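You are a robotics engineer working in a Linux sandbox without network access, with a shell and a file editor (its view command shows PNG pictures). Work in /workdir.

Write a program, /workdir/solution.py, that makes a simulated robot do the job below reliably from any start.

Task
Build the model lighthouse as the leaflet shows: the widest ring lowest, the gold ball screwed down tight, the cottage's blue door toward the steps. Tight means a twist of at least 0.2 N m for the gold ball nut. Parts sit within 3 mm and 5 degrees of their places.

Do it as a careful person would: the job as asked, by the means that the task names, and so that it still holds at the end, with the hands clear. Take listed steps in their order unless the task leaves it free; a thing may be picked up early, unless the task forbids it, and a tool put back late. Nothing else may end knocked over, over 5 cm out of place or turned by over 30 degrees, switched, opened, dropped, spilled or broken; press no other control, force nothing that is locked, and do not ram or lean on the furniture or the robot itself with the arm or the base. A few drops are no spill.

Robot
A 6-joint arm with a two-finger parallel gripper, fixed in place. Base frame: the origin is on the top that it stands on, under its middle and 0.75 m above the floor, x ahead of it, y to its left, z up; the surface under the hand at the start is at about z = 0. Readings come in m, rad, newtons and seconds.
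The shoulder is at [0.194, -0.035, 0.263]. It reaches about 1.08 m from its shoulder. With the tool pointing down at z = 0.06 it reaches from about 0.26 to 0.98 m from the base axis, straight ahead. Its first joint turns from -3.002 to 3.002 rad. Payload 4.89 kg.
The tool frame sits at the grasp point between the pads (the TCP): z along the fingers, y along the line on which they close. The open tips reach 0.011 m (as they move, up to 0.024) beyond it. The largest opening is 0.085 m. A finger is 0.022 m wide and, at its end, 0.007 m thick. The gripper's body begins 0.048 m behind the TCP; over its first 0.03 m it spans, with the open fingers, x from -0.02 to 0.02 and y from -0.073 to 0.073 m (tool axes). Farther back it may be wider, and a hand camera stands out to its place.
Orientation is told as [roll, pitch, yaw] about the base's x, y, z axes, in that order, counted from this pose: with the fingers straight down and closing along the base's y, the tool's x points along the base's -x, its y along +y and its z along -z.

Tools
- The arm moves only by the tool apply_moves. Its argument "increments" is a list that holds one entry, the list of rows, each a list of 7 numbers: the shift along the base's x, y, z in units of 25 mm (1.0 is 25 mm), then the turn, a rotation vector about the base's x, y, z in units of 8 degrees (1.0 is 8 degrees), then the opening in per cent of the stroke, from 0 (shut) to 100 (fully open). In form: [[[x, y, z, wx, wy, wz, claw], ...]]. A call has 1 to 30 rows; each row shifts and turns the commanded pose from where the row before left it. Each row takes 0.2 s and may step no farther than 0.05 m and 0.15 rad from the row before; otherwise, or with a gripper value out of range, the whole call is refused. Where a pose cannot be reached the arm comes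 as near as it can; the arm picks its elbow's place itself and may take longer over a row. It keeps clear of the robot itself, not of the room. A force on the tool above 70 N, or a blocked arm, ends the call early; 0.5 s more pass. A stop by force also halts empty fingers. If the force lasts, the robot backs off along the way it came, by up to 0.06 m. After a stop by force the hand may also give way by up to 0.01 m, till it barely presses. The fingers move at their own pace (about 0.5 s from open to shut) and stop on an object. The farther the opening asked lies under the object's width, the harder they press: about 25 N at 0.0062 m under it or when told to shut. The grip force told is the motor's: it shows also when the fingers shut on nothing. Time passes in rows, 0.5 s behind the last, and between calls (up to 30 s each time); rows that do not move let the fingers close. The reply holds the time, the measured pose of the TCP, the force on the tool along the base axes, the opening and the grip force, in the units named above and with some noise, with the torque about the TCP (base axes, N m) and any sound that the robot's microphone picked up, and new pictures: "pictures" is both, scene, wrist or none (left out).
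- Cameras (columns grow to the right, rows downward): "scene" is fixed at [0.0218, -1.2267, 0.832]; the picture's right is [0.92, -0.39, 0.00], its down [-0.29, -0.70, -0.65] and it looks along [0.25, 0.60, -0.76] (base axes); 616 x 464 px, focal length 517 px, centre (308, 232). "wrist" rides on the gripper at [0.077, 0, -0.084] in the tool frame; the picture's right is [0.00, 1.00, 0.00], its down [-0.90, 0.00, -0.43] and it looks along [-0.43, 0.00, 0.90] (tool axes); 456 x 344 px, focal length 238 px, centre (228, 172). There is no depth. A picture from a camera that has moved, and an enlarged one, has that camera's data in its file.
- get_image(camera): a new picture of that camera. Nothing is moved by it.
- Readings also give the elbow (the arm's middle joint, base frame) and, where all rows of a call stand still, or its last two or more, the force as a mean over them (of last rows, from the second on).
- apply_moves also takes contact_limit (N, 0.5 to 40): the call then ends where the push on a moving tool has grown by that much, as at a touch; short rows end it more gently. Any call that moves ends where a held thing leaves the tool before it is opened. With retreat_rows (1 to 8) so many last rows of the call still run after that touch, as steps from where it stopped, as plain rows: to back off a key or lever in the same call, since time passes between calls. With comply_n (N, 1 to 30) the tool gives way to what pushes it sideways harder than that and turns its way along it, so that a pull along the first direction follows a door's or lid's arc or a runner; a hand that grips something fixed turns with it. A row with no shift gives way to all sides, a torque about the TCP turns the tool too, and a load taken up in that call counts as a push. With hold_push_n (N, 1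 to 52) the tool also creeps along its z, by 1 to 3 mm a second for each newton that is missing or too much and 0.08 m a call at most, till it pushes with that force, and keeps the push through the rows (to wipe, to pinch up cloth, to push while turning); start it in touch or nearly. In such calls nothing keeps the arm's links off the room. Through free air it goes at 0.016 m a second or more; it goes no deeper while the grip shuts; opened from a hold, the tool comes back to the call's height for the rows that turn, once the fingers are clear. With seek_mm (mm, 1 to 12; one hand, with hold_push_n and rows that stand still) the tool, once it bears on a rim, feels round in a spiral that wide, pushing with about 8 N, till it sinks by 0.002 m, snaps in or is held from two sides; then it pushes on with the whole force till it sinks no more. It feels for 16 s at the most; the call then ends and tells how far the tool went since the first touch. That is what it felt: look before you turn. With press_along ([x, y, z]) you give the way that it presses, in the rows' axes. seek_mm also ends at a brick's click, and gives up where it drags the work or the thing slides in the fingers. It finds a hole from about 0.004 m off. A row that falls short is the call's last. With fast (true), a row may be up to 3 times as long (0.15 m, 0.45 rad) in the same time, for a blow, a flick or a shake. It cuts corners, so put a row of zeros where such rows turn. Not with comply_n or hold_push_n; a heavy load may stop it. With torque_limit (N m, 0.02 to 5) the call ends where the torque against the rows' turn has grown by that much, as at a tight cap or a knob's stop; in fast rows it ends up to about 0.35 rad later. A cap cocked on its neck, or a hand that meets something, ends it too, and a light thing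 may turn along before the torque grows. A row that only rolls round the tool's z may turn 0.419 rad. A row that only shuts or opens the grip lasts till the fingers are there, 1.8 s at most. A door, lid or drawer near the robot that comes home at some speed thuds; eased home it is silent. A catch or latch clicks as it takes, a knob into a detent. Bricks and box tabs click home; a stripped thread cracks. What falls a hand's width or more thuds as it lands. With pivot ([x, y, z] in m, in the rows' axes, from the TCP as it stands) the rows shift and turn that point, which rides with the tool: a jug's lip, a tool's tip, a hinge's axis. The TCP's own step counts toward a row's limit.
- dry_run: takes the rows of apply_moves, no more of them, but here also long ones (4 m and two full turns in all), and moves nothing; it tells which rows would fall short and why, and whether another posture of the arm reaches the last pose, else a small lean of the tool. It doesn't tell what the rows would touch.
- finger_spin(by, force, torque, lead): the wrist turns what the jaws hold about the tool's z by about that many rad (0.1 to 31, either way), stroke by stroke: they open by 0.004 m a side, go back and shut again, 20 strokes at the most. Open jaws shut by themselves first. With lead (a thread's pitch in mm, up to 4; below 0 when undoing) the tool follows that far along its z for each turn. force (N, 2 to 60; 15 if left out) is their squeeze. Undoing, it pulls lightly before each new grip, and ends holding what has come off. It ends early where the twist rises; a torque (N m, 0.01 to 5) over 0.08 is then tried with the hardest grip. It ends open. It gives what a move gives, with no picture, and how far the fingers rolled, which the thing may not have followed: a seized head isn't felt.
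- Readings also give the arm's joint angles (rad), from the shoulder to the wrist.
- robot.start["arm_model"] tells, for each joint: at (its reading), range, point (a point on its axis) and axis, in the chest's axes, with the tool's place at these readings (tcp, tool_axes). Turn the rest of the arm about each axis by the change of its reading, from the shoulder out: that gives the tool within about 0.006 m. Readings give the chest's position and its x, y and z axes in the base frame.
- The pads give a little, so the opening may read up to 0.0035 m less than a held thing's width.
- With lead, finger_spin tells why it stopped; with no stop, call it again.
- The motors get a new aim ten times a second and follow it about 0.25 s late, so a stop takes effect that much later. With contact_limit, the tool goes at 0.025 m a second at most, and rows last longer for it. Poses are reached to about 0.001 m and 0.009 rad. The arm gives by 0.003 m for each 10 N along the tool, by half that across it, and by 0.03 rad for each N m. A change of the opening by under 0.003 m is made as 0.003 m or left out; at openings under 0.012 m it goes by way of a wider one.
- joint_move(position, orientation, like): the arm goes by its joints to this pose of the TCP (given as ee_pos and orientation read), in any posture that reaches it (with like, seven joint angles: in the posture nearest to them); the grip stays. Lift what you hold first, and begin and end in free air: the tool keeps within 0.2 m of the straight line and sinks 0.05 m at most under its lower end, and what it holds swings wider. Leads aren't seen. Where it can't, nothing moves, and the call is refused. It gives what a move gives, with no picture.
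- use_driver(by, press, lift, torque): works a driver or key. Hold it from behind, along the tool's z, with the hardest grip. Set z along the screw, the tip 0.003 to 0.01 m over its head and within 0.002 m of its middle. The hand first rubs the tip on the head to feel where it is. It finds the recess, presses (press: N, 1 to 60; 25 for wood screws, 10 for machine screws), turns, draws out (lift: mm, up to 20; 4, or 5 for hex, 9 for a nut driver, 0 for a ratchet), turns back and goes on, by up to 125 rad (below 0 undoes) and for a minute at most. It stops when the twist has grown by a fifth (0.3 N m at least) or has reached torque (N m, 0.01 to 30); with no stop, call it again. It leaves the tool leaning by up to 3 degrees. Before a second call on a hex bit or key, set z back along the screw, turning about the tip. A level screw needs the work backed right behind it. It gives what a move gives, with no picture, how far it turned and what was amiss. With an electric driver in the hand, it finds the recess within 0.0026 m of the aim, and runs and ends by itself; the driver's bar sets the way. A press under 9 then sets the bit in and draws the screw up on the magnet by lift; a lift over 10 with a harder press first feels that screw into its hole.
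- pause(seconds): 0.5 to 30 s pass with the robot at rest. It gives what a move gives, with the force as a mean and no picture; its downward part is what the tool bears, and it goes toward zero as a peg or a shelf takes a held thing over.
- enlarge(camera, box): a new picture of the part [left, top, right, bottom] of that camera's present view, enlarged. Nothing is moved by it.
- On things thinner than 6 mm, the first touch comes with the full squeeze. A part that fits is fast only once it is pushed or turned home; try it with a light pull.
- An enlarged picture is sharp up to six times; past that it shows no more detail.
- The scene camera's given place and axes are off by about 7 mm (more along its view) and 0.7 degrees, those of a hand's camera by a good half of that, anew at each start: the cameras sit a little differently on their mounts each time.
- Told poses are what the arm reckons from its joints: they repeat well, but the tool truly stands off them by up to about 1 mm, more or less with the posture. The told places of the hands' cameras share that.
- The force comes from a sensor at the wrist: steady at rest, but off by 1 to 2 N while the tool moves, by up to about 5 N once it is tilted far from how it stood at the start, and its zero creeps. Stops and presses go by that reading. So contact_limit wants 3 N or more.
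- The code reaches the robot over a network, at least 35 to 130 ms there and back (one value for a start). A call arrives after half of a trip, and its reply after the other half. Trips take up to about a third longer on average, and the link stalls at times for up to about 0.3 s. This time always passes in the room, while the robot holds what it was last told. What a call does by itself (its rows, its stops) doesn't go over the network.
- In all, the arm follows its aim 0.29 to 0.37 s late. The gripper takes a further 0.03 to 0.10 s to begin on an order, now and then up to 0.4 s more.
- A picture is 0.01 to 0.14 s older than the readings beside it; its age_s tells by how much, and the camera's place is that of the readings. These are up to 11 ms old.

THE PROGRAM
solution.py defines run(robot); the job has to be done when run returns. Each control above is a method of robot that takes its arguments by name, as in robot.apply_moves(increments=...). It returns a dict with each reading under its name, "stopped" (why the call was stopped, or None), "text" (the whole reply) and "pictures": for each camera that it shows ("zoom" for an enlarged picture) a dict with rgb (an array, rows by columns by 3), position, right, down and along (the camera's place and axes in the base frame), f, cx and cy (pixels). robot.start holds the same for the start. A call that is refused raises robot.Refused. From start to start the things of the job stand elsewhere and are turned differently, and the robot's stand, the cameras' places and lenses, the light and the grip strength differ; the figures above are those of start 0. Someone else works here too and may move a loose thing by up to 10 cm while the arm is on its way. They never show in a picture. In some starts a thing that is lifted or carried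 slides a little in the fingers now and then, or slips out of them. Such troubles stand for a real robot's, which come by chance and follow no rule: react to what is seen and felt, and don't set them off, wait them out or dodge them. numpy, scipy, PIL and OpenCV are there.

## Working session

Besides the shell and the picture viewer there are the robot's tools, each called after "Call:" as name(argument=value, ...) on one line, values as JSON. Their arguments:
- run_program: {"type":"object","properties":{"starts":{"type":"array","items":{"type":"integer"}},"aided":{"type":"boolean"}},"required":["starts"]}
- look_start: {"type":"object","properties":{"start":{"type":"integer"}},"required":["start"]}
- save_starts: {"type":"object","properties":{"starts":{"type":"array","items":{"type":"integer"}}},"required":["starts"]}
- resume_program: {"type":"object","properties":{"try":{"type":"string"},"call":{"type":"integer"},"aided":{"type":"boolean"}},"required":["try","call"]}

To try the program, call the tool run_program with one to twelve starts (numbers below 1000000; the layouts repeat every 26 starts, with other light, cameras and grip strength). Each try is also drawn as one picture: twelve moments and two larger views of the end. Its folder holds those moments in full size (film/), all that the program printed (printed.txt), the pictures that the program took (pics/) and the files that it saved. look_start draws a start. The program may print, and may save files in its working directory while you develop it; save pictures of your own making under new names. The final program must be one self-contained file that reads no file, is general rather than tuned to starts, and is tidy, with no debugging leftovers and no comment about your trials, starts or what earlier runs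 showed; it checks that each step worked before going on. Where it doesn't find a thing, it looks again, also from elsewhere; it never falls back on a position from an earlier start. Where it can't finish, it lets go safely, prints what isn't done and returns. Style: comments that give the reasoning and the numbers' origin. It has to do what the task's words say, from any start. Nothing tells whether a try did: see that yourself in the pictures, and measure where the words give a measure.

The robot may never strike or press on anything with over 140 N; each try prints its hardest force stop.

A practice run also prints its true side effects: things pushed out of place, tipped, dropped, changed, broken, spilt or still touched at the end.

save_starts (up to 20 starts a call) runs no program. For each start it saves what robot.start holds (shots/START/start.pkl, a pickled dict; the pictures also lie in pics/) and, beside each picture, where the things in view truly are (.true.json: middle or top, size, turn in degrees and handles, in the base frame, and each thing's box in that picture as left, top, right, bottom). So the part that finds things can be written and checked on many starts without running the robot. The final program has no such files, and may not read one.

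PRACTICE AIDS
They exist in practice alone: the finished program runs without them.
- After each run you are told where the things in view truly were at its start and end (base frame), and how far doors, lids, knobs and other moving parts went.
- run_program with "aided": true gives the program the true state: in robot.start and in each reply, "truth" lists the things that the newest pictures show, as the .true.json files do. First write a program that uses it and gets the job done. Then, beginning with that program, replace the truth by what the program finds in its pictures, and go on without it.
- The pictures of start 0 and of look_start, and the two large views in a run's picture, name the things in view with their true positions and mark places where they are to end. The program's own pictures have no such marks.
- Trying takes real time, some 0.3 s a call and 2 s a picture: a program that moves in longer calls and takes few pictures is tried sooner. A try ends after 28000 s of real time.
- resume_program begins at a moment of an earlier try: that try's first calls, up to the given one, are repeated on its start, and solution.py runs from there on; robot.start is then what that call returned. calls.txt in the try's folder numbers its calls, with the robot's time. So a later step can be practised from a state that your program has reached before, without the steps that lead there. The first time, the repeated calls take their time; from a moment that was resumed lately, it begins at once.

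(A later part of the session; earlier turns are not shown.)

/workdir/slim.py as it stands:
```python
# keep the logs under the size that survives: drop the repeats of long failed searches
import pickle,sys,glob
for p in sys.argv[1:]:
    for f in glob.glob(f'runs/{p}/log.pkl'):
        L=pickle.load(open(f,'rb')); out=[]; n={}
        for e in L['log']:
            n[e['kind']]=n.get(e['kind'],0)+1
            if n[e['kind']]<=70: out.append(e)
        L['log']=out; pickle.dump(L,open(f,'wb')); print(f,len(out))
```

Call:
run_program(starts=[125,107,76,69,64,74,59,71,56,63,62,70], aided=true)

```text
start 125: the program ran to its end; ended at 1105 s after 537 calls; force stops 0; side effects: none; picture: runs/020_start125/film.png
truly, at the start (base frame, m): grey model rock middle [0.258, -0.607, 0.112], turned 177.0 degrees; widest white tower ring middle [0.385, -0.276, 0.021], turned -90.0 degrees; wide red tower ring middle [0.192, -0.361, 0.021], turned -144.0 degrees; middle white tower ring middle [0.404, -0.353, 0.021], turned 179.0 degrees; narrow red tower ring middle [0.3, -0.276, 0.021], turned -90.0 degrees; narrowest white tower ring middle [0.215, -0.276, 0.021], turned -90.0 degrees; gallery middle [0.3, -0.364, 0.016], turned -90.0 degrees; yellow lens middle [0.363, -0.886, 0.02], turned 106.0 degrees; lantern glass middle [0.256, -0.951, 0.024], turned 22.0 degrees; round red roof middle [0.273, -0.865, 0.019], turned 106.0 degrees; white cottage middle [0.392, -0.813, 0.022], turned -157.0 degrees; cottage roof middle [0.443, -0.92, 0.021], turned 85.0 degrees; gold ball nut middle [0.174, -0.883, 0.02], turned 128.0 degrees; desk fan vanes middle [0.445, 0.01, 0.265], turned to 0.0 degrees (shut 0.0, open 180.0); lighthouse ring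 board middle [0.3, -0.32, 0.004], turned -90.0 degrees; desk fan middle [0.485, 0.021, 0.2], turned -75.0 degrees
truly, at the end (base frame, m): grey model rock middle [0.26, -0.604, 0.112], turned 179.0 degrees; widest white tower ring middle [0.305, -0.623, 0.037], turned -126.0 degrees; wide red tower ring middle [0.305, -0.623, 0.063], turned -106.0 degrees; middle white tower ring middle [0.304, -0.622, 0.089], turned 161.0 degrees; narrow red tower ring middle [0.304, -0.622, 0.115], turned -97.0 degrees; gallery middle [0.305, -0.622, 0.162], turned -92.0 degrees; lantern glass middle [0.305, -0.624, 0.175], turned 28.0 degrees; round red roof middle [0.305, -0.623, 0.201], turned 87.0 degrees; cottage roof middle [0.21, -0.621, 0.065], turned -2.0 degrees; gold ball nut middle [0.304, -0.622, 0.223], turned 157.0 degrees; mosquito heater switch middle [0.51, -0.56, 0.025], turned to -7.0 degrees (shut -7.0, open 7.0); mosquito mat heater middle [0.558, -0.57, 0.028], turned -90.0 degrees; lighthouse ring board middle [0.3, -0.32, 0.004], turned -90.0 degrees
truly, parts that move: desk fan vanes turns from 0 (shut) to 180 (open) degrees: 0 at the start, 0 to 0 on the way, 0 at the end; mosquito heater switch turns from -7 (shut) to 7 (open) degrees: -7 at the start, -7 to -7 on the way, -7 at the end
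Trouble with the gallery: the fingers met something on their way down.
Trouble with the lantern glass: it has been moved.
Trouble with the round roof: it slipped out of the fingers.
The lighthouse is built.
END call 537 t 1104.7

start 107: the program ran to its end; ended at 1149 s after 525 calls; force stops 0; side effects: none; picture: runs/020_start107/film.png
truly, at the start (base frame, m): grey model rock middle [0.185, -0.619, 0.112], turned -98.0 degrees; widest white tower ring middle [0.391, -0.222, 0.019], turned 72.0 degrees; wide red tower ring middle [0.173, -0.325, 0.021], turned 94.0 degrees; middle white tower ring middle [0.343, -0.351, 0.021], turned -97.0 degrees; narrow red tower ring middle [0.241, -0.235, 0.021], turned 113.0 degrees; narrowest white tower ring middle [0.146, -0.232, 0.021], turned 69.0 degrees; gallery middle [0.248, -0.311, 0.016], turned -93.0 degrees; yellow lens middle [0.15, -0.75, 0.009], turned 180.0 degrees; lantern glass middle [0.144, -0.825, 0.024], turned 159.0 degrees; round red roof middle [0.221, -0.835, 0.019], turned 165.0 degrees; white cottage middle [0.35, -0.787, 0.023], turned -138.0 degrees; cottage roof middle [0.335, -0.902, 0.025], turned 0.0 degrees; gold ball nut middle [0.269, -0.909, 0.02], turned -143.0 degrees; mosquito heater switch middle [0.46, -0.51, 0.025], turned to -7.0 degrees (shut -7.0, open 7.0); mosquito mat heater middle [0.508, -0.52, 0.028], turned -90.0 degrees; mosquito mat heater plug middle [0.638, -0.35, 0.15], turned -90.0 degrees
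truly, at the end (base frame, m): grey model rock middle [0.185, -0.618, 0.112], turned -98.0 degrees; widest white tower ring middle [0.209, -0.576, 0.037], turned 20.0 degrees; wide red tower ring middle [0.208, -0.576, 0.063], turned 111.0 degrees; middle white tower ring middle [0.208, -0.577, 0.089], turned -114.0 degrees; narrow red tower ring middle [0.209, -0.576, 0.115], turned 112.0 degrees; gallery middle [0.209, -0.577, 0.162], turned -101.0 degrees; yellow lens middle [0.208, -0.577, 0.175], turned 117.0 degrees; lantern glass middle [0.209, -0.578, 0.175], turned 174.0 degrees; round red roof middle [0.209, -0.577, 0.201], turned 170.0 degrees; white cottage middle [0.196, -0.669, 0.039], turned -98.0 degrees; cottage roof middle [0.196, -0.668, 0.065], turned 82.0 degrees; gold ball nut middle [0.208, -0.576, 0.223], turned 178.0 degrees; mosquito heater switch middle [0.46, -0.51, 0.025], turned to -7.0 degrees (shut -7.0, open 7.0); mosquito mat heater middle [0.508, -0.52, 0.028], turned -90.0 degrees; lighthouse leaflet middle [0.52, -0.785, 0.133], turned -90.0 degrees; lighthouse parts board middle [0.25, -0.86, 0.004], turned -90.0 degrees
truly, parts that move: mosquito heater switch turns from -7 (shut) to 7 (open) degrees: -7 at the start, -7 to -7 on the way, -7 at the end
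The lighthouse is built.
END call 525 t 1149.2

start 76: the program ran to its end; ended at 1496 s after 646 calls; force stops 0; side effects: none; picture: runs/020_start76/film.png
truly, at the start (base frame, m): grey model rock middle [0.565, -0.266, 0.112], turned 100.0 degrees; widest white tower ring middle [0.481, 0.06, 0.021], turned -49.0 degrees; wide red tower ring middle [0.397, -0.126, 0.021], turned 176.0 degrees; middle white tower ring middle [0.572, -0.009, 0.021], turned -45.0 degrees; narrow red tower ring middle [0.417, 0.004, 0.021], turned -49.0 degrees; narrowest white tower ring middle [0.353, -0.051, 0.021], turned -49.0 degrees; gallery middle [0.484, -0.075, 0.016], turned -56.0 degrees; yellow lens middle [0.743, -0.481, 0.02], turned -12.0 degrees; lantern glass middle [0.766, -0.533, 0.021], turned 42.0 degrees; round red roof middle [0.822, -0.404, 0.019], turned -9.0 degrees; white cottage middle [0.862, -0.289, 0.023], turned 9.0 degrees; cottage roof middle [0.938, -0.382, 0.025], turned 49.0 degrees; gold ball nut middle [0.941, -0.288, 0.013], turned 175.0 degrees; mosquito mat heater plug middle [0.769, 0.204, 0.15], turned -45.0 degrees; lighthouse ring board middle [0.446, -0.029, 0.004], turned -49.0 degrees; mosquito mat heater cord middle [0.775, 0.138, 0.027]
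truly, at the end (base frame, m): grey model rock middle [0.56, -0.276, 0.112], turned 101.0 degrees; widest white tower ring middle [0.552, -0.322, 0.037], turned -75.0 degrees; wide red tower ring middle [0.553, -0.322, 0.063], turned -167.0 degrees; middle white tower ring middle [0.553, -0.323, 0.089], turned -77.0 degrees; narrow red tower ring middle [0.553, -0.322, 0.115], turned -83.0 degrees; gallery middle [0.553, -0.322, 0.162], turned -75.0 degrees; yellow lens middle [0.552, -0.323, 0.175], turned -13.0 degrees; lantern glass middle [0.553, -0.322, 0.175], turned 78.0 degrees; round red roof middle [0.552, -0.323, 0.201], turned -24.0 degrees; white cottage middle [0.534, -0.231, 0.039], turned 101.0 degrees; cottage roof middle [0.535, -0.231, 0.065], turned 101.0 degrees; gold ball nut middle [0.552, -0.323, 0.223], turned -36.0 degrees; lighthouse parts board middle [0.85, -0.418, 0.004], turned -41.0 degrees; lighthouse ring board middle [0.446, -0.029, 0.004], turned -49.0 degrees
truly, parts that move: mosquito heater switch turns from -7 (shut) to 7 (open) degrees: -7 at the start, -7 to -7 on the way, -7 at the end; desk fan speed dial turns from 0 (shut) to 120 (open) degrees: 0 at the start, 0 to 0 on the way, 0 at the end
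Trouble with the gold ball nut: it did not go down onto its seat.
The lighthouse is built.
END call 646 t 1496.2

start 69: the program ran to its end; ended at 1254 s after 571 calls; force stops 0; side effects: none; picture: runs/020_start69/film.png
truly, at the start (base frame, m): grey model rock middle [0.184, -0.577, 0.112], turned 54.0 degrees; widest white tower ring middle [0.385, -0.226, 0.021], turned -90.0 degrees; wide red tower ring middle [0.194, -0.352, 0.021], turned 139.0 degrees; middle white tower ring middle [0.425, -0.328, 0.021], turned 166.0 degrees; narrow red tower ring middle [0.277, -0.244, 0.021], turned 177.0 degrees; narrowest white tower ring middle [0.165, -0.274, 0.02], turned -1.0 degrees; gallery middle [0.3, -0.314, 0.016], turned -90.0 degrees; yellow lens middle [0.196, -0.733, 0.009], turned 26.0 degrees; lantern glass middle [0.252, -0.888, 0.024], turned 109.0 degrees; round red roof middle [0.28, -0.805, 0.019], turned -180.0 degrees; white cottage middle [0.396, -0.811, 0.023], turned -2.0 degrees; cottage roof middle [0.393, -0.9, 0.025], turned -2.0 degrees; gold ball nut middle [0.312, -0.899, 0.02], turned -164.0 degrees
truly, at the end (base frame, m): grey model rock middle [0.18, -0.577, 0.112], turned 51.0 degrees; widest white tower ring middle [0.139, -0.601, 0.037], turned -119.0 degrees; wide red tower ring middle [0.139, -0.602, 0.063], turned 125.0 degrees; middle white tower ring middle [0.139, -0.602, 0.089], turned 125.0 degrees; narrow red tower ring middle [0.139, -0.602, 0.115], turned 158.0 degrees; gallery middle [0.139, -0.602, 0.162], turned -117.0 degrees; yellow lens middle [0.139, -0.602, 0.175], turned 82.0 degrees; lantern glass middle [0.138, -0.602, 0.175], turned 103.0 degrees; round red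 roof middle [0.139, -0.601, 0.201], turned 172.0 degrees; cottage roof middle [0.197, -0.529, 0.065], turned 52.0 degrees; gold ball nut middle [0.139, -0.601, 0.223], turned 142.0 degrees; lighthouse parts board middle [0.309, -0.854, 0.004], turned -92.0 degrees
truly, parts that move: mosquito heater switch turns from -7 (shut) to 7 (open) degrees: -7 at the start, -7 to -7 on the way, -7 at the end; desk fan speed dial turns from 0 (shut) to 120 (open) degrees: 0 at the start, 0 to 0 on the way, 0 at the end
Trouble with the lantern glass: the lantern glass cannot be made out.
The lighthouse is built.
END call 571 t 1253.6

start 64: the program ran to its end; ended at 1025 s after 472 calls; force stops 0; side effects: none; picture: runs/020_start64/film.png
truly, at the start (base frame, m): grey model rock middle [0.094, -0.641, 0.112], turned 134.0 degrees; widest white tower ring middle [0.32, -0.258, 0.021], turned -91.0 degrees; wide red tower ring middle [0.058, -0.352, 0.018], turned -21.0 degrees; middle white tower ring middle [0.341, -0.356, 0.019], turned -140.0 degrees; narrow red tower ring middle [0.2, -0.292, 0.021], turned 3.0 degrees; narrowest white tower ring middle [0.066, -0.273, 0.02], turned -7.0 degrees; gallery middle [0.164, -0.379, 0.016], turned 145.0 degrees; yellow lens middle [0.358, -0.846, 0.009], turned 94.0 degrees; lantern glass middle [0.131, -0.923, 0.024], turned -6.0 degrees; round red roof middle [0.082, -0.83, 0.019], turned -19.0 degrees; white cottage middle [0.285, -0.863, 0.023], turned 0.0 degrees; cottage roof middle [0.285, -0.952, 0.025], turned 0.0 degrees; gold ball nut middle [0.211, -0.89, 0.02], turned -73.0 degrees; lighthouse ring board middle [0.202, -0.319, 0.004], turned -90.0 degrees; mosquito heater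 switch middle [0.41, -0.56, 0.025], turned to -7.0 degrees (shut -7.0, open 7.0); mosquito mat heater middle [0.458, -0.57, 0.028], turned -90.0 degrees
truly, at the end (base frame, m): grey model rock middle [0.096, -0.647, 0.112], turned 138.0 degrees; widest white tower ring middle [0.118, -0.69, 0.037], turned -13.0 degrees; wide red tower ring middle [0.118, -0.69, 0.063], turned 57.0 degrees; middle white tower ring middle [0.119, -0.69, 0.089], turned -165.0 degrees; gallery middle [0.118, -0.689, 0.162], turned 146.0 degrees; yellow lens middle [0.118, -0.69, 0.175], turned 69.0 degrees; lantern glass middle [0.118, -0.689, 0.175], turned 19.0 degrees; round red roof middle [0.118, -0.69, 0.201], turned -72.0 degrees; cottage roof middle [0.047, -0.627, 0.065], turned -41.0 degrees; gold ball nut middle [0.118, -0.69, 0.223], turned -78.0 degrees; lighthouse parts board middle [0.2, -0.91, 0.004], turned -90.0 degrees; lighthouse leaflet middle [0.47, -0.835, 0.133], turned -90.0 degrees; mosquito mat heater middle [0.458, -0.57, 0.028], turned -90.0 degrees
truly, parts that move: mosquito heater switch turns from -7 (shut) to 7 (open) degrees: -7 at the start, -7 to -7 on the way, -7 at the end; desk fan vanes turns from 0 (shut) to 180 (open) degrees: 0 at the start, 0 to 0 on the way, 0 at the end
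The lighthouse is built.
END call 472 t 1025.2

start 74: the program ran to its end; ended at 1107 s after 532 calls; force stops 0; side effects: none; picture: runs/020_start74/film.png
truly, at the start (base frame, m): grey model rock middle [0.6, -0.326, 0.112], turned -132.0 degrees; widest white tower ring middle [0.482, 0.066, 0.021], turned 135.0 degrees; wide red tower ring middle [0.436, -0.141, 0.021], turned -167.0 degrees; middle white tower ring middle [0.577, -0.004, 0.021], turned -77.0 degrees; narrow red tower ring middle [0.423, -0.009, 0.021], turned -43.0 degrees; narrowest white tower ring middle [0.364, -0.071, 0.021], turned -43.0 degrees; gallery middle [0.487, -0.07, 0.016], turned -43.0 degrees; yellow lens middle [0.692, -0.442, 0.009], turned -138.0 degrees; lantern glass middle [0.841, -0.402, 0.024], turned 128.0 degrees; round red roof middle [0.787, -0.47, 0.019], turned 52.0 degrees; white cottage middle [0.873, -0.275, 0.02], turned -32.0 degrees; cottage roof middle [0.952, -0.378, 0.025], turned -175.0 degrees; gold ball nut middle [0.851, -0.5, 0.02], turned -41.0 degrees; lighthouse ring board middle [0.455, -0.04, 0.004], turned -43.0 degrees
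truly, at the end (base frame, m): grey model rock middle [0.602, -0.324, 0.112], turned -133.0 degrees; widest white tower ring middle [0.645, -0.303, 0.037], turned 97.0 degrees; wide red tower ring middle [0.645, -0.303, 0.063], turned -159.0 degrees; middle white tower ring middle [0.645, -0.303, 0.089], turned -106.0 degrees; narrow red tower ring middle [0.645, -0.303, 0.115], turned -69.0 degrees; narrowest white tower ring middle [0.645, -0.303, 0.141], turned -43.0 degrees; gallery middle [0.645, -0.303, 0.162], turned -60.0 degrees; yellow lens middle [0.645, -0.303, 0.175], turned -77.0 degrees; lantern glass middle [0.646, -0.304, 0.175], turned 126.0 degrees; round red roof middle [0.645, -0.303, 0.201], turned 60.0 degrees; white cottage middle [0.581, -0.372, 0.039], turned -133.0 degrees; cottage roof middle [0.582, -0.372, 0.065], turned -133.0 degrees; gold ball nut middle [0.645, -0.303, 0.223], turned -49.0 degrees; lighthouse parts board middle [0.856, -0.431, 0.004], turned -45.0 degrees
truly, parts that move: desk fan vanes turns from 0 (shut) to 180 (open) degrees: 0 at the start, 0 to 0 on the way, 0 at the end; mosquito heater switch turns from -7 (shut) to 7 (open) degrees: -7 at the start, -7 to -7 on the way, -7 at the end; desk fan speed dial turns from 0 (shut) to 120 (open) degrees: 0 at the start, 0 to 0 on the way, 0 at the end
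The lighthouse is built.
END call 532 t 1106.5

start 59: the program ran to its end; ended at 1206 s after 555 calls; force stops 0; side effects: none; picture: runs/020_start59/film.png
truly, at the start (base frame, m): grey model rock middle [0.55, -0.298, 0.112], turned -82.0 degrees; widest white tower ring middle [0.444, 0.124, 0.02], turned 130.0 degrees; wide red tower ring middle [0.409, -0.105, 0.021], turned -45.0 degrees; middle white tower ring middle [0.525, 0.059, 0.021], turned -25.0 degrees; narrow red tower ring middle [0.407, 0.017, 0.021], turned -45.0 degrees; narrowest white tower ring middle [0.347, -0.043, 0.021], turned -45.0 degrees; gallery middle [0.509, -0.069, 0.016], turned -48.0 degrees; yellow lens middle [0.676, -0.467, 0.009], turned 113.0 degrees; lantern glass middle [0.789, -0.519, 0.024], turned 154.0 degrees; round red roof middle [0.804, -0.369, 0.019], turned -143.0 degrees; white cottage middle [0.874, -0.326, 0.023], turned 48.0 degrees; cottage roof middle [0.926, -0.375, 0.025], turned -93.0 degrees; gold ball nut middle [0.875, -0.457, 0.02], turned -42.0 degrees
truly, at the end (base frame, m): grey model rock middle [0.553, -0.282, 0.112], turned -85.0 degrees; widest white tower ring middle [0.565, -0.237, 0.037], turned 16.0 degrees; wide red tower ring middle [0.566, -0.236, 0.063], turned -82.0 degrees; middle white tower ring middle [0.566, -0.237, 0.089], turned -57.0 degrees; narrow red tower ring middle [0.566, -0.237, 0.115], turned -57.0 degrees; gallery middle [0.566, -0.237, 0.162], turned -60.0 degrees; yellow lens middle [0.565, -0.237, 0.175], turned 119.0 degrees; lantern glass middle [0.566, -0.238, 0.175], turned 165.0 degrees; round red roof middle [0.566, -0.237, 0.201], turned -141.0 degrees; white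 cottage middle [0.574, -0.33, 0.039], turned -85.0 degrees; cottage roof middle [0.575, -0.329, 0.065], turned -85.0 degrees; gold ball nut middle [0.565, -0.237, 0.223], turned -124.0 degrees; lighthouse ring board middle [0.438, -0.014, 0.004], turned -45.0 degrees
truly, parts that move: mosquito heater switch turns from -7 (shut) to 7 (open) degrees: -7 at the start, -7 to -7 on the way, -7 at the end; desk fan speed dial turns from 0 (shut) to 120 (open) degrees: 0 at the start, 0 to 0 on the way, 0 at the end
Trouble with the wide red ring: it slipped out of the fingers.
Trouble with the gold ball nut: it slipped out of the fingers.
Trouble with the gold ball nut: it slipped out of the fingers.
The lighthouse is built.
END call 555 t 1206.2

start 71: the program ran to its end; ended at 1050 s after 454 calls; force stops 0; side effects: none; picture: runs/020_start71/film.png
truly, at the start (base frame, m): grey model rock middle [0.156, -0.57, 0.112], turned 74.0 degrees; widest white tower ring middle [0.368, -0.175, 0.02], turned 1.0 degrees; wide red tower ring middle [0.153, -0.294, 0.021], turned -102.0 degrees; middle white tower ring middle [0.354, -0.371, 0.019], turned 110.0 degrees; narrow red tower ring middle [0.25, -0.226, 0.021], turned -90.0 degrees; narrowest white tower ring middle [0.314, -0.257, 0.021], turned 84.0 degrees; gallery middle [0.25, -0.314, 0.016], turned -90.0 degrees; yellow lens middle [0.142, -0.843, 0.02], turned 83.0 degrees; lantern glass middle [0.11, -0.793, 0.021], turned -129.0 degrees; round red roof middle [0.229, -0.793, 0.019], turned -52.0 degrees; white cottage middle [0.326, -0.756, 0.021], turned -100.0 degrees; cottage roof middle [0.362, -0.857, 0.025], turned 83.0 degrees; gold ball nut middle [0.301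, -0.858, 0.02], turned -3.0 degrees
truly, at the end (base frame, m): grey model rock middle [0.153, -0.571, 0.112], turned 75.0 degrees; widest white tower ring middle [0.125, -0.61, 0.037], turned -2.0 degrees; wide red tower ring middle [0.125, -0.609, 0.063], turned -89.0 degrees; middle white tower ring middle [0.125, -0.61, 0.089], turned 99.0 degrees; gallery middle [0.124, -0.61, 0.162], turned -107.0 degrees; yellow lens middle [0.124, -0.61, 0.175], turned 92.0 degrees; lantern glass middle [0.124, -0.61, 0.175], turned -177.0 degrees; round red roof middle [0.124, -0.61, 0.201], turned -62.0 degrees; cottage roof middle [0.149, -0.519, 0.065], turned 76.0 degrees; gold ball nut middle [0.125, -0.61, 0.223], turned -15.0 degrees; lighthouse parts board middle [0.25, -0.86, 0.004], turned -90.0 degrees
truly, parts that move: mosquito heater switch turns from -7 (shut) to 7 (open) degrees: -7 at the start, -7 to -7 on the way, -7 at the end
The lighthouse is built.
END call 454 t 1049.7

start 56: the program ran to its end; ended at 824 s after 455 calls; force stops 0; side effects: none; picture: runs/020_start56/film.png
truly, at the start (base frame, m): grey model rock middle [0.241, -0.538, 0.112], turned 176.0 degrees; widest white tower ring middle [0.439, -0.19, 0.019], turned -152.0 degrees; wide red tower ring middle [0.159, -0.358, 0.019], turned 100.0 degrees; middle white tower ring middle [0.428, -0.328, 0.021], turned -15.0 degrees; narrow red tower ring middle [0.3, -0.226, 0.021], turned -90.0 degrees; narrowest white tower ring middle [0.215, -0.226, 0.021], turned -90.0 degrees; gallery middle [0.3, -0.314, 0.016], turned -90.0 degrees; yellow lens middle [0.393, -0.832, 0.02], turned 13.0 degrees; lantern glass middle [0.175, -0.864, 0.024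], turned -164.0 degrees; round red roof middle [0.269, -0.782, 0.019], turned 174.0 degrees; white cottage middle [0.342, -0.808, 0.023], turned -92.0 degrees; cottage roof middle [0.363, -0.899, 0.025], turned -2.0 degrees; gold ball nut middle [0.475, -0.794, 0.013], turned 104.0 degrees; lighthouse ring board middle [0.3, -0.27, 0.004], turned -90.0 degrees
truly, at the end (base frame, m): grey model rock middle [0.241, -0.538, 0.112], turned 176.0 degrees; widest white tower ring middle [0.284, -0.558, 0.037], turned 136.0 degrees; wide red tower ring middle [0.284, -0.558, 0.063], turned 108.0 degrees; middle white tower ring middle [0.284, -0.559, 0.089], turned -41.0 degrees; narrow red tower ring middle [0.284, -0.559, 0.115], turned -95.0 degrees; gallery middle [0.284, -0.559, 0.162], turned -95.0 degrees; lantern glass middle [0.284, -0.56, 0.175], turned -148.0 degrees; round red roof middle [0.284, -0.559, 0.202], turned -176.0 degrees; cottage roof middle [0.191, -0.552, 0.065], turned -4.0 degrees; gold ball nut middle [0.377, -0.69, 0.012], turned 39.0 degrees; lighthouse parts board middle [0.28, -0.853, 0.004], turned -92.0 degrees; lighthouse leaflet middle [0.583, -0.786, 0.133], turned -90.0 degrees; mosquito heater switch middle [0.51, -0.51, 0.025], turned to -7.0 degrees (shut -7.0, open 7.0); mosquito mat heater middle [0.558, -0.52, 0.028], turned -90.0 degrees; mosquito mat heater cord middle [0.646, -0.4, 0.027]
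truly, parts that move: mosquito heater switch turns from -7 (shut) to 7 (open) degrees: -7 at the start, -7 to -7 on the way, -7 at the end
Trouble with the middle white ring: it slipped out of the fingers.
Trouble with the narrowest white ring: it has been moved.
Trouble with the gold ball nut: there is no place to look from.
Trouble with the gold ball nut: there is no place to look from.
Trouble with the gold ball nut: there is no place to look from.
Trouble with the gold ball nut: there is no place to look from.
Trouble with the gold ball nut: there is no place to look from.
Trouble with the gold ball nut: there is no place to look from.
Trouble with the gold ball nut: there is no place to look from.
Trouble with the gold ball nut: there is no place to look from.
Trouble with the gold ball nut: there is no place to look from.
Stopped: the gold ball nut could not be fitted. Not fitted: gold ball nut
END call 455 t 823.9

start 63: the program ran to its end; ended at 1046 s after 482 calls; force stops 0; side effects: none; picture: runs/020_start63/film.png
truly, at the start (base frame, m): grey model rock middle [0.242, -0.615, 0.112], turned -106.0 degrees; widest white tower ring middle [0.415, -0.266, 0.021], turned 23.0 degrees; wide red tower ring middle [0.194, -0.419, 0.02], turned -166.0 degrees; middle white tower ring middle [0.406, -0.4, 0.021], turned 59.0 degrees; narrow red tower ring middle [0.292, -0.276, 0.021], turned -89.0 degrees; narrowest white tower ring middle [0.207, -0.278, 0.021], turned -89.0 degrees; gallery middle [0.294, -0.364, 0.016], turned -89.0 degrees; yellow lens middle [0.19, -0.876, 0.02], turned 8.0 degrees; lantern glass middle [0.185, -0.948, 0.024], turned 86.0 degrees; round red roof middle [0.303, -0.889, 0.019], turned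 20.0 degrees; white cottage middle [0.429, -0.833, 0.021], turned -49.0 degrees; cottage roof middle [0.419, -0.919, 0.025], turned 104.0 degrees; gold ball nut middle [0.143, -0.768, 0.013], turned 37.0 degrees
truly, at the end (base frame, m): grey model rock middle [0.244, -0.613, 0.112], turned -105.0 degrees; widest white tower ring middle [0.272, -0.575, 0.037], turned -1.0 degrees; wide red tower ring middle [0.272, -0.575, 0.063], turned -149.0 degrees; middle white tower ring middle [0.272, -0.575, 0.089], turned 50.0 degrees; narrow red tower ring middle [0.272, -0.574, 0.115], turned -96.0 degrees; gallery middle [0.272, -0.575, 0.162], turned -94.0 degrees; yellow lens middle [0.272, -0.575, 0.175], turned 36.0 degrees; lantern glass middle [0.272, -0.576, 0.175], turned 91.0 degrees; round red roof middle [0.272, -0.574, 0.201], turned -3.0 degrees; white cottage middle [0.256, -0.773, 0.015], turned 104.0 degrees; cottage roof middle [0.26, -1.015, 0.016], turned 124.0 degrees; gold ball nut middle [0.272, -0.574, 0.223], turned -60.0 degrees; lighthouse ring board middle [0.293, -0.32, 0.004], turned -89.0 degrees; mosquito heater switch middle [0.51, -0.56, 0.025], turned to -7.0 degrees (shut -7.0, open 7.0); mosquito mat heater middle [0.558, -0.57, 0.028], turned -90.0 degrees
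truly, parts that move: mosquito heater switch turns from -7 (shut) to 7 (open) degrees: -7 at the start, -7 to -7 on the way, -7 at the end
The lighthouse is built.
END call 482 t 1045.8

start 62: the program ran to its end; ended at 1184 s after 561 calls; force stops 0; side effects: none; picture: runs/020_start62/film.png
truly, at the start (base frame, m): grey model rock middle [0.233, -0.633, 0.112], turned -81.0 degrees; widest white tower ring middle [0.409, -0.254, 0.021], turned 81.0 degrees; wide red tower ring middle [0.166, -0.357, 0.021], turned -115.0 degrees; middle white tower ring middle [0.433, -0.362, 0.019], turned 67.0 degrees; narrow red tower ring middle [0.317, -0.258, 0.021], turned 25.0 degrees; narrowest white tower ring middle [0.16, -0.257, 0.02], turned -147.0 degrees; gallery middle [0.319, -0.365, 0.016], turned -39.0 degrees; yellow lens middle [0.195, -0.791, 0.02], turned 127.0 degrees; lantern glass middle [0.259, -0.815, 0.024], turned 176.0 degrees; round red roof middle [0.32, -0.829, 0.019], turned -173.0 degrees; white cottage middle [0.428, -0.779, 0.021], turned 98.0 degrees; cottage roof middle [0.417, -0.883, 0.025], turned 24.0 degrees; gold ball nut middle [0.322, -0.887, 0.02], turned -135.0 degrees; lighthouse parts board middle [0.3, -0.86, 0.004], turned -90.0 degrees
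truly, at the end (base frame, m): grey model rock middle [0.234, -0.632, 0.112], turned -81.0 degrees; middle white tower ring middle [0.243, -0.585, 0.089], turned 28.0 degrees; narrow red tower ring middle [0.243, -0.585, 0.115], turned -2.0 degrees; gallery middle [0.243, -0.585, 0.162], turned -51.0 degrees; yellow lens middle [0.243, -0.585, 0.175], turned 141.0 degrees; lantern glass middle [0.243, -0.586, 0.175], turned -174.0 degrees; round red roof middle [0.244, -0.585, 0.201], turned -167.0 degrees; white cottage middle [0.259, -0.678, 0.039], turned -81.0 degrees; cottage roof middle [0.259, -0.678, 0.065], turned -81.0 degrees; gold ball nut middle [0.243, -0.585, 0.223], turned 55.0 degrees; lighthouse parts board middle [0.3, -0.86, 0.004], turned -90.0 degrees
truly, parts that move: mosquito heater switch turns from -7 (shut) to 7 (open) degrees: -7 at the start, -7 to -7 on the way, -7 at the end
Trouble with the gold ball nut: it slipped out of the fingers.
Trouble with the gold ball nut: it slipped out of the fingers.
The lighthouse is built.
END call 561 t 1183.9

start 70: the program ran to its end; ended at 1184 s after 546 calls; force stops 0; side effects: none; picture: runs/020_start70/film.png
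truly, at the start (base frame, m): grey model rock middle [0.547, -0.271, 0.112], turned -128.0 degrees; widest white tower ring middle [0.44, 0.125, 0.02], turned -127.0 degrees; wide red tower ring middle [0.4, -0.138, 0.021], turned 135.0 degrees; middle white tower ring middle [0.518, 0.069, 0.021], turned 172.0 degrees; narrow red tower ring middle [0.44, -0.011, 0.021], turned 82.0 degrees; narrowest white tower ring middle [0.347, -0.043, 0.021], turned -45.0 degrees; gallery middle [0.548, -0.04, 0.015], turned 165.0 degrees; yellow lens middle [0.728, -0.49, 0.02], turned 167.0 degrees; lantern glass middle [0.799, -0.496, 0.024], turned -111.0 degrees; round red roof middle [0.773, -0.386, 0.019], turned 168.0 degrees; white cottage middle [0.817, -0.325, 0.022], turned 153.0 degrees; cottage roof middle [0.927, -0.387, 0.025], turned 3.0 degrees; gold ball nut middle [0.862, -0.472, 0.02], turned -43.0 degrees; lighthouse ring board middle [0.438, -0.014, 0.004], turned -45.0 degrees; mosquito heater switch middle [0.757, -0.035, 0.025], turned to -7.0 degrees (shut -7.0, open 7.0); mosquito mat heater middle [0.797, -0.009, 0.028], turned -45.0 degrees
truly, at the end (base frame, m): grey model rock middle [0.549, -0.271, 0.112], turned -128.0 degrees; widest white tower ring middle [0.59, -0.246, 0.037], turned -136.0 degrees; wide red tower ring middle [0.589, -0.246, 0.063], turned 148.0 degrees; middle white tower ring middle [0.59, -0.247, 0.089], turned 139.0 degrees; narrow red tower ring middle [0.59, -0.247, 0.115], turned 64.0 degrees; gallery middle [0.59, -0.247, 0.162], turned 171.0 degrees; yellow lens middle [0.59, -0.247, 0.175], turned 178.0 degrees; lantern glass middle [0.591, -0.247, 0.175], turned -101.0 degrees; round red roof middle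 [0.591, -0.246, 0.201], turned 173.0 degrees; white cottage middle [0.532, -0.32, 0.039], turned -129.0 degrees; cottage roof middle [0.531, -0.32, 0.065], turned 51.0 degrees; gold ball nut middle [0.59, -0.246, 0.223], turned 39.0 degrees; mosquito heater switch middle [0.757, -0.035, 0.025], turned to -7.0 degrees (shut -7.0, open 7.0); lighthouse ring board middle [0.438, -0.014, 0.004], turned -45.0 degrees
truly, parts that move: mosquito heater switch turns from -7 (shut) to 7 (open) degrees: -7 at the start, -7 to -7 on the way, -7 at the end; desk fan vanes turns from 0 (shut) to 180 (open) degrees: 0 at the start, 0 to 0 on the way, 0 at the end; desk fan speed dial turns from 0 (shut) to 120 (open) degrees: 0 at the start, 0 to 0 on the way, 0 at the end
Trouble with the cottage roof: it slipped out of the fingers.
Trouble with the gold ball nut: it slipped out of the fingers.
The lighthouse is built.
END call 546 t 1184.2
```

```bash
cd /workdir && ls && ls src runs | head -100 && wc -l src/*.py && du -sh runs
```

```text
ba.py
ba2.py
ba3.py
ba4.py
ba5.py
ba6.py
ba7.py
ba8.py
ba9.py
bl.py
e1.py
e2.py
e3.py
e4.py
load.py
lv.py
m1.py
m2.py
m3.py
m4.py
m5.py
m6.py
m7.py
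m8.py
meas.py
mk.sh
mont.py
old
pics
runs
shots
slim.py
solution.py
src
src_bak1
src_bak2
start0
sub.py
t1.py
t10.py
t2.py
t3.py
t4.py
t5.py
t6.py
t7.py
t8.py
t9.py
tab.py
u1.py
u10.py
u11.py
u12.py
u13.py
u14.py
u15.py
u16.py
u2.py
u3.py
u4.py
u5.py
u6.py
u7.py
u8.py
u9.py
ut.py
v
w1.py
w2.py
w3.py
w4.py
w5.py
w6.py
w7.py
runs:
003_start2
004_start2
005_start2
006_start2
007_start2
008_start2
009_start27
009_start29
009_start30
009_start38
010_start29
010_start38
011_start38
012_start2
012_start29
012_start38
013_start2
014_start27
014_start29
014_start31
014_start40
015_start52
015_start53
015_start54
015_start55
015_start56
015_start57
015_start58
015_start59
015_start60
015_start61
015_start62
015_start63
016_start55
016_start64
016_start65
016_start66
016_start67
016_start69
016_start70
016_start71
016_start72
016_start73
016_start74
016_start76
017_start78
017_start79
017_start81
017_start90
018_start104
018_start105
018_start107
018_start116
018_start124
018_start125
019_start104
019_start107
019_start124
019_start125
019_start53
019_start65
020_start107
020_start125
020_start56
020_start59
020_start62
020_start63
020_start64
020_start69
020_start70
020_start71
020_start74
020_start76

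src:
a_geom.py
b_shape.py
c_models.py
d_view.py
e_arm.py
f_world.py
g_plan.py
h_search.py
h_sweep.py
h_tell.py
i_eyes.py
j_scout.py
k_job.py
x_note.py
y_dev.py
z_aid.py
z_exp.py
z_t.py
    99 src/a_geom.py
   211 src/b_shape.py
   246 src/c_models.py
   208 src/d_view.py
   168 src/e_arm.py
   154 src/f_world.py
   121 src/g_plan.py
   165 src/h_search.py
   101 src/h_sweep.py
   106 src/h_tell.py
   104 src/i_eyes.py
   244 src/j_scout.py
   329 src/k_job.py
    14 src/x_note.py
    50 src/y_dev.py
    36 src/z_aid.py
    25 src/z_exp.py
    41 src/z_t.py
  2422 total
2.8G	runs
```

```bash
cd /workdir && cat runs/020_start63/printed.txt; wc runs/020_start63/notes.txt; grep -n -i "cottage" runs/020_start63/notes.txt | head -80
```

```text
The lighthouse is built.
END call 482 t 1045.8
  223  2187 12464 runs/020_start63/notes.txt
12:  spot [434.3, -807.5] [('cottage', 0.84)]
14:  spot [399.6, -900.1] [('cottage roof', 0.86)]
18:== cottage call 45 t 79.7
19:inspect cottage 0.82 [429.8, -832.4, 21.4] tilt 13.92 [0.1, -0.1, 0.9]
25:plan cottage 0.9 0.0 lean 0 tip [0.0, 0.0, 4.0] flaw 0.00 cost 0.85 open 12
39:== cottage roof call 76 t 162.1
40:inspect cottage roof 0.86 [420.3, -918.3, 25.8] tilt 0.0 [-0.3, -0.4, 0.9]
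42:plan cottage roof 0.9 0.0 lean 25 tip [5.2, 0.0, 6.7] flaw 0.52 cost 0.03 open 12
```

```bash
cd /workdir && python3 slim.py '020_*' ; cat runs/020_start63/notes.txt | head -80
```

```text
runs/020_start125/log.pkl 225
runs/020_start107/log.pkl 217
runs/020_start69/log.pkl 253
runs/020_start76/log.pkl 262
runs/020_start64/log.pkl 192
runs/020_start59/log.pkl 226
runs/020_start56/log.pkl 193
runs/020_start71/log.pkl 191
runs/020_start74/log.pkl 218
runs/020_start63/log.pkl 200
runs/020_start62/log.pkl 227
runs/020_start70/log.pkl 221
calibrated 0.75 [2.2, 1.4, -1.9, -3.9, -4.7, 6.3] [271.8, -576.9, 0.0] -106.44
  spot [292.2, -277.6] [('narrow red ring', 0.91), ('round roof', 0.53)]
  spot [208.2, -277.6] [('narrowest white ring', 0.94), ('lantern glass', 0.38)]
  spot [296.5, -363.1] [('gallery', 0.92)]
  spot [396.5, -271.8] [('widest white ring', 0.86)]
  spot [219.8, -415.2] [('wide red ring', 0.9)]
  spot [393.6, -400.8] [('middle white ring', 0.84)]
  spot [237.2, -286.3] []
  scan [294.6, -322.9] 678 6
  spot [291.0, -885.7] [('round roof', 0.96)]
  spot [153.4, -774.2] [('gold ball nut', 0.83)]
  spot [434.3, -807.5] [('cottage', 0.84)]
  spot [198.3, -878.4] [('lens', 0.94)]
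  spot [399.6, -900.1] [('cottage roof', 0.86)]
  spot [193.9, -949.4] [('lantern glass', 0.63)]
  spot [149.0, -1049.3] [('lantern glass', 0.48)]
  scan [306.8, -900.0] 526 12
== cottage call 45 t 79.7
inspect cottage 0.82 [429.8, -832.4, 21.4] tilt 13.92 [0.1, -0.1, 0.9]
    door 1 [-0.33]
    door -1 [-0.06]
    door -1 [-0.25]
    door 1 [0.79]
   vs truth [0.8, 0.6, 0.4] tilt 14
plan cottage 0.9 0.0 lean 0 tip [0.0, 0.0, 4.0] flaw 0.00 cost 0.85 open 12
  before 0.91 1.0 [0.6, 0.3, 0.3] 0.01
  shut 51.9 52.0 23.5 [0.2, -0.1, 0.5] [-0.6, -0.0, -0.3]
  first 0.79 [-0.4, 0.3, 0.1] depth 0.3 [ 0.1 -0.1  0.1]
  hold 0.7 0.7 [0.0, -0.1, 0.0] across 0.1 turned 0.02 opening 51.9
  sight 0.85 0.98 [1.0, -0.0, 1.0] 0.04 [-0.4, -0.2, -0.1]
  hold 0.7 0.7 [0.1, -0.1, 0.0] across 0.1 turned 0.05 opening 51.9
  hold 0.76 0.76 [0.1, -0.1, 0.1] across 0.2 turned 0.06 opening 51.9
  down True left 1.7 [-0.2, -0.1] [-0.4, -0.4, 1.6] 51.9
    door 1 [0.76]
    door -1 [-0.17]
    door -1 [-0.01]
    door 1 [-0.17]
  seated 0.85 0.97 [-0.9, 1.8, 0.5] 0.2 0.21
== cottage roof call 76 t 162.1
inspect cottage roof 0.86 [420.3, -918.3, 25.8] tilt 0.0 [-0.3, -0.4, 0.9]
   vs truth [1.3, 0.7, 0.8] tilt 0
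plan cottage roof 0.9 0.0 lean 25 tip [5.2, 0.0, 6.7] flaw 0.52 cost 0.03 open 12
  before 0.82 1.0 [-0.9, 0.9, -0.2] 0.06
  shut 44.1 44.0 25.3 [0.4, -0.3, 1.7] [0.4, 0.0, 0.1]
  first 0.71 [0.1, 0.2, 0.0] depth -0.0 [-0.   0.2  0.1]
  hold 0.58 0.71 [-0.3, -0.5, 0.4] across 0.5 turned 0.26 opening 44.1
  sight 0.88 0.9 [-0.1, -2.2, 0.6] 0.08 [-0.1, 0.3, -0.2]
  hold 0.66 0.66 [-0.1, -0.1, -0.1] across 0.2 turned 0.03 opening 44.1
  hold 0.61 0.61 [0.0, -0.2, 0.0] across 0.2 turned 0.05 opening 44.1
  down True left 1.1 [0.1, 0.1] [0.7, -0.2, 1.9] 44.1
  seated 0.81 1.0 [0.1, 1.5, 0.4] 0.06 0.15
== widest white ring call 107 t 214.8
inspect widest white ring 0.82 [414.3, -265.5, 21.9] tilt 0.0 [0.2, 0.3, 0.6]
   vs truth [-0.7, 0.5, 0.9] tilt 0
plan widest white ring 0.9 0.0 lean 35 tip [1.7, 0.0, 9.6] flaw 0.31 cost 0.02 open 12
  before 0.78 1.0 [-0.1, 0.8, -0.2] 0.18
  shut 56.4 59.1 27.2 [0.0, -1.2, 1.8] [-0.1, 0.6, 0.2]
  first 0.82 [0.1, -0.1, -0.4] depth -0.4 [-0.1  0.3  0.1]
  hold 0.73 0.73 [0.1, -0.0, 0.1] across 0.1 turned 0.02 opening 56.4
  sight 0.7 1.0 [-0.6, -1.2, -0.2] 0.0 [1.2, -0.6, -0.4]
  hold 0.53 0.76 [0.3, -0.1, 0.5] across 0.6 turned 0.07 opening 56.4
  hold 0.69 0.76 [0.2, -0.1, 0.3] across 0.4 turned 0.06 opening 56.4
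  down True left 185.9 [-0.2, 0.2] [0.6, -0.7, 1.0] 56.4
  hold 0.71 0.71 [0.1, -0.0, 0.1] across 0.1 turned 0.02 opening 56.4
  seek  left 106.2 [-0.4, 1.4] [-0.1, -1.3, -0.2] 56.4
  down True left 1.1 [-0.3, 0.7] [0.4, -0.5, 1.6] 56.4
  seated 0.79 0.95 [0.4, 0.3, 0.7] 0.56 0.55
== wide red ring call 140 t 281.2
inspect wide red ring 0.81 [194.7, -418.1, 19.9] tilt 15.39 [-0.7, -0.4, 0.1]
   vs truth [0.7, 0.9, -0.1] tilt 15
plan wide red ring 0.9 0.0 lean 35 tip [1.7, 0.0, 9.6] flaw 0.31 cost 0.01 open 12
  before 0.79 1.0 [-0.7, 0.1, 0.4] 0.09
  shut 51.9 54.5 26.9 [-0.3, -0.9, 1.3] [-0.4, 0.4, -0.2]
  first 0.79 [0.2, 0.3, -0.5] depth -0.5 [ 0.5 -0.3 -0.4]
  hold 0.74 0.74 [0.2, 0.1, 0.1] across 0.2 turned 0.06 opening 51.9
  sight 0.71 1.0 [-0.1, -0.8, -0.2] 0.0 [0.9, -0.6, -0.5]
  hold 0.79 0.79 [0.1, 0.0, 0.1] across 0.1 turned 0.02 opening 51.9
  hold 0.81 0.81 [0.1, 0.0, 0.1] across 0.1 turned 0.03 opening 51.9
  down True left 160.0 [0.1, -0.0] [0.5, -1.0, 0.9] 51.9
  hold 0.79 0.79 [0.0, -0.0, 0.0] across 0.1 turned 0.03 opening 51.9
```

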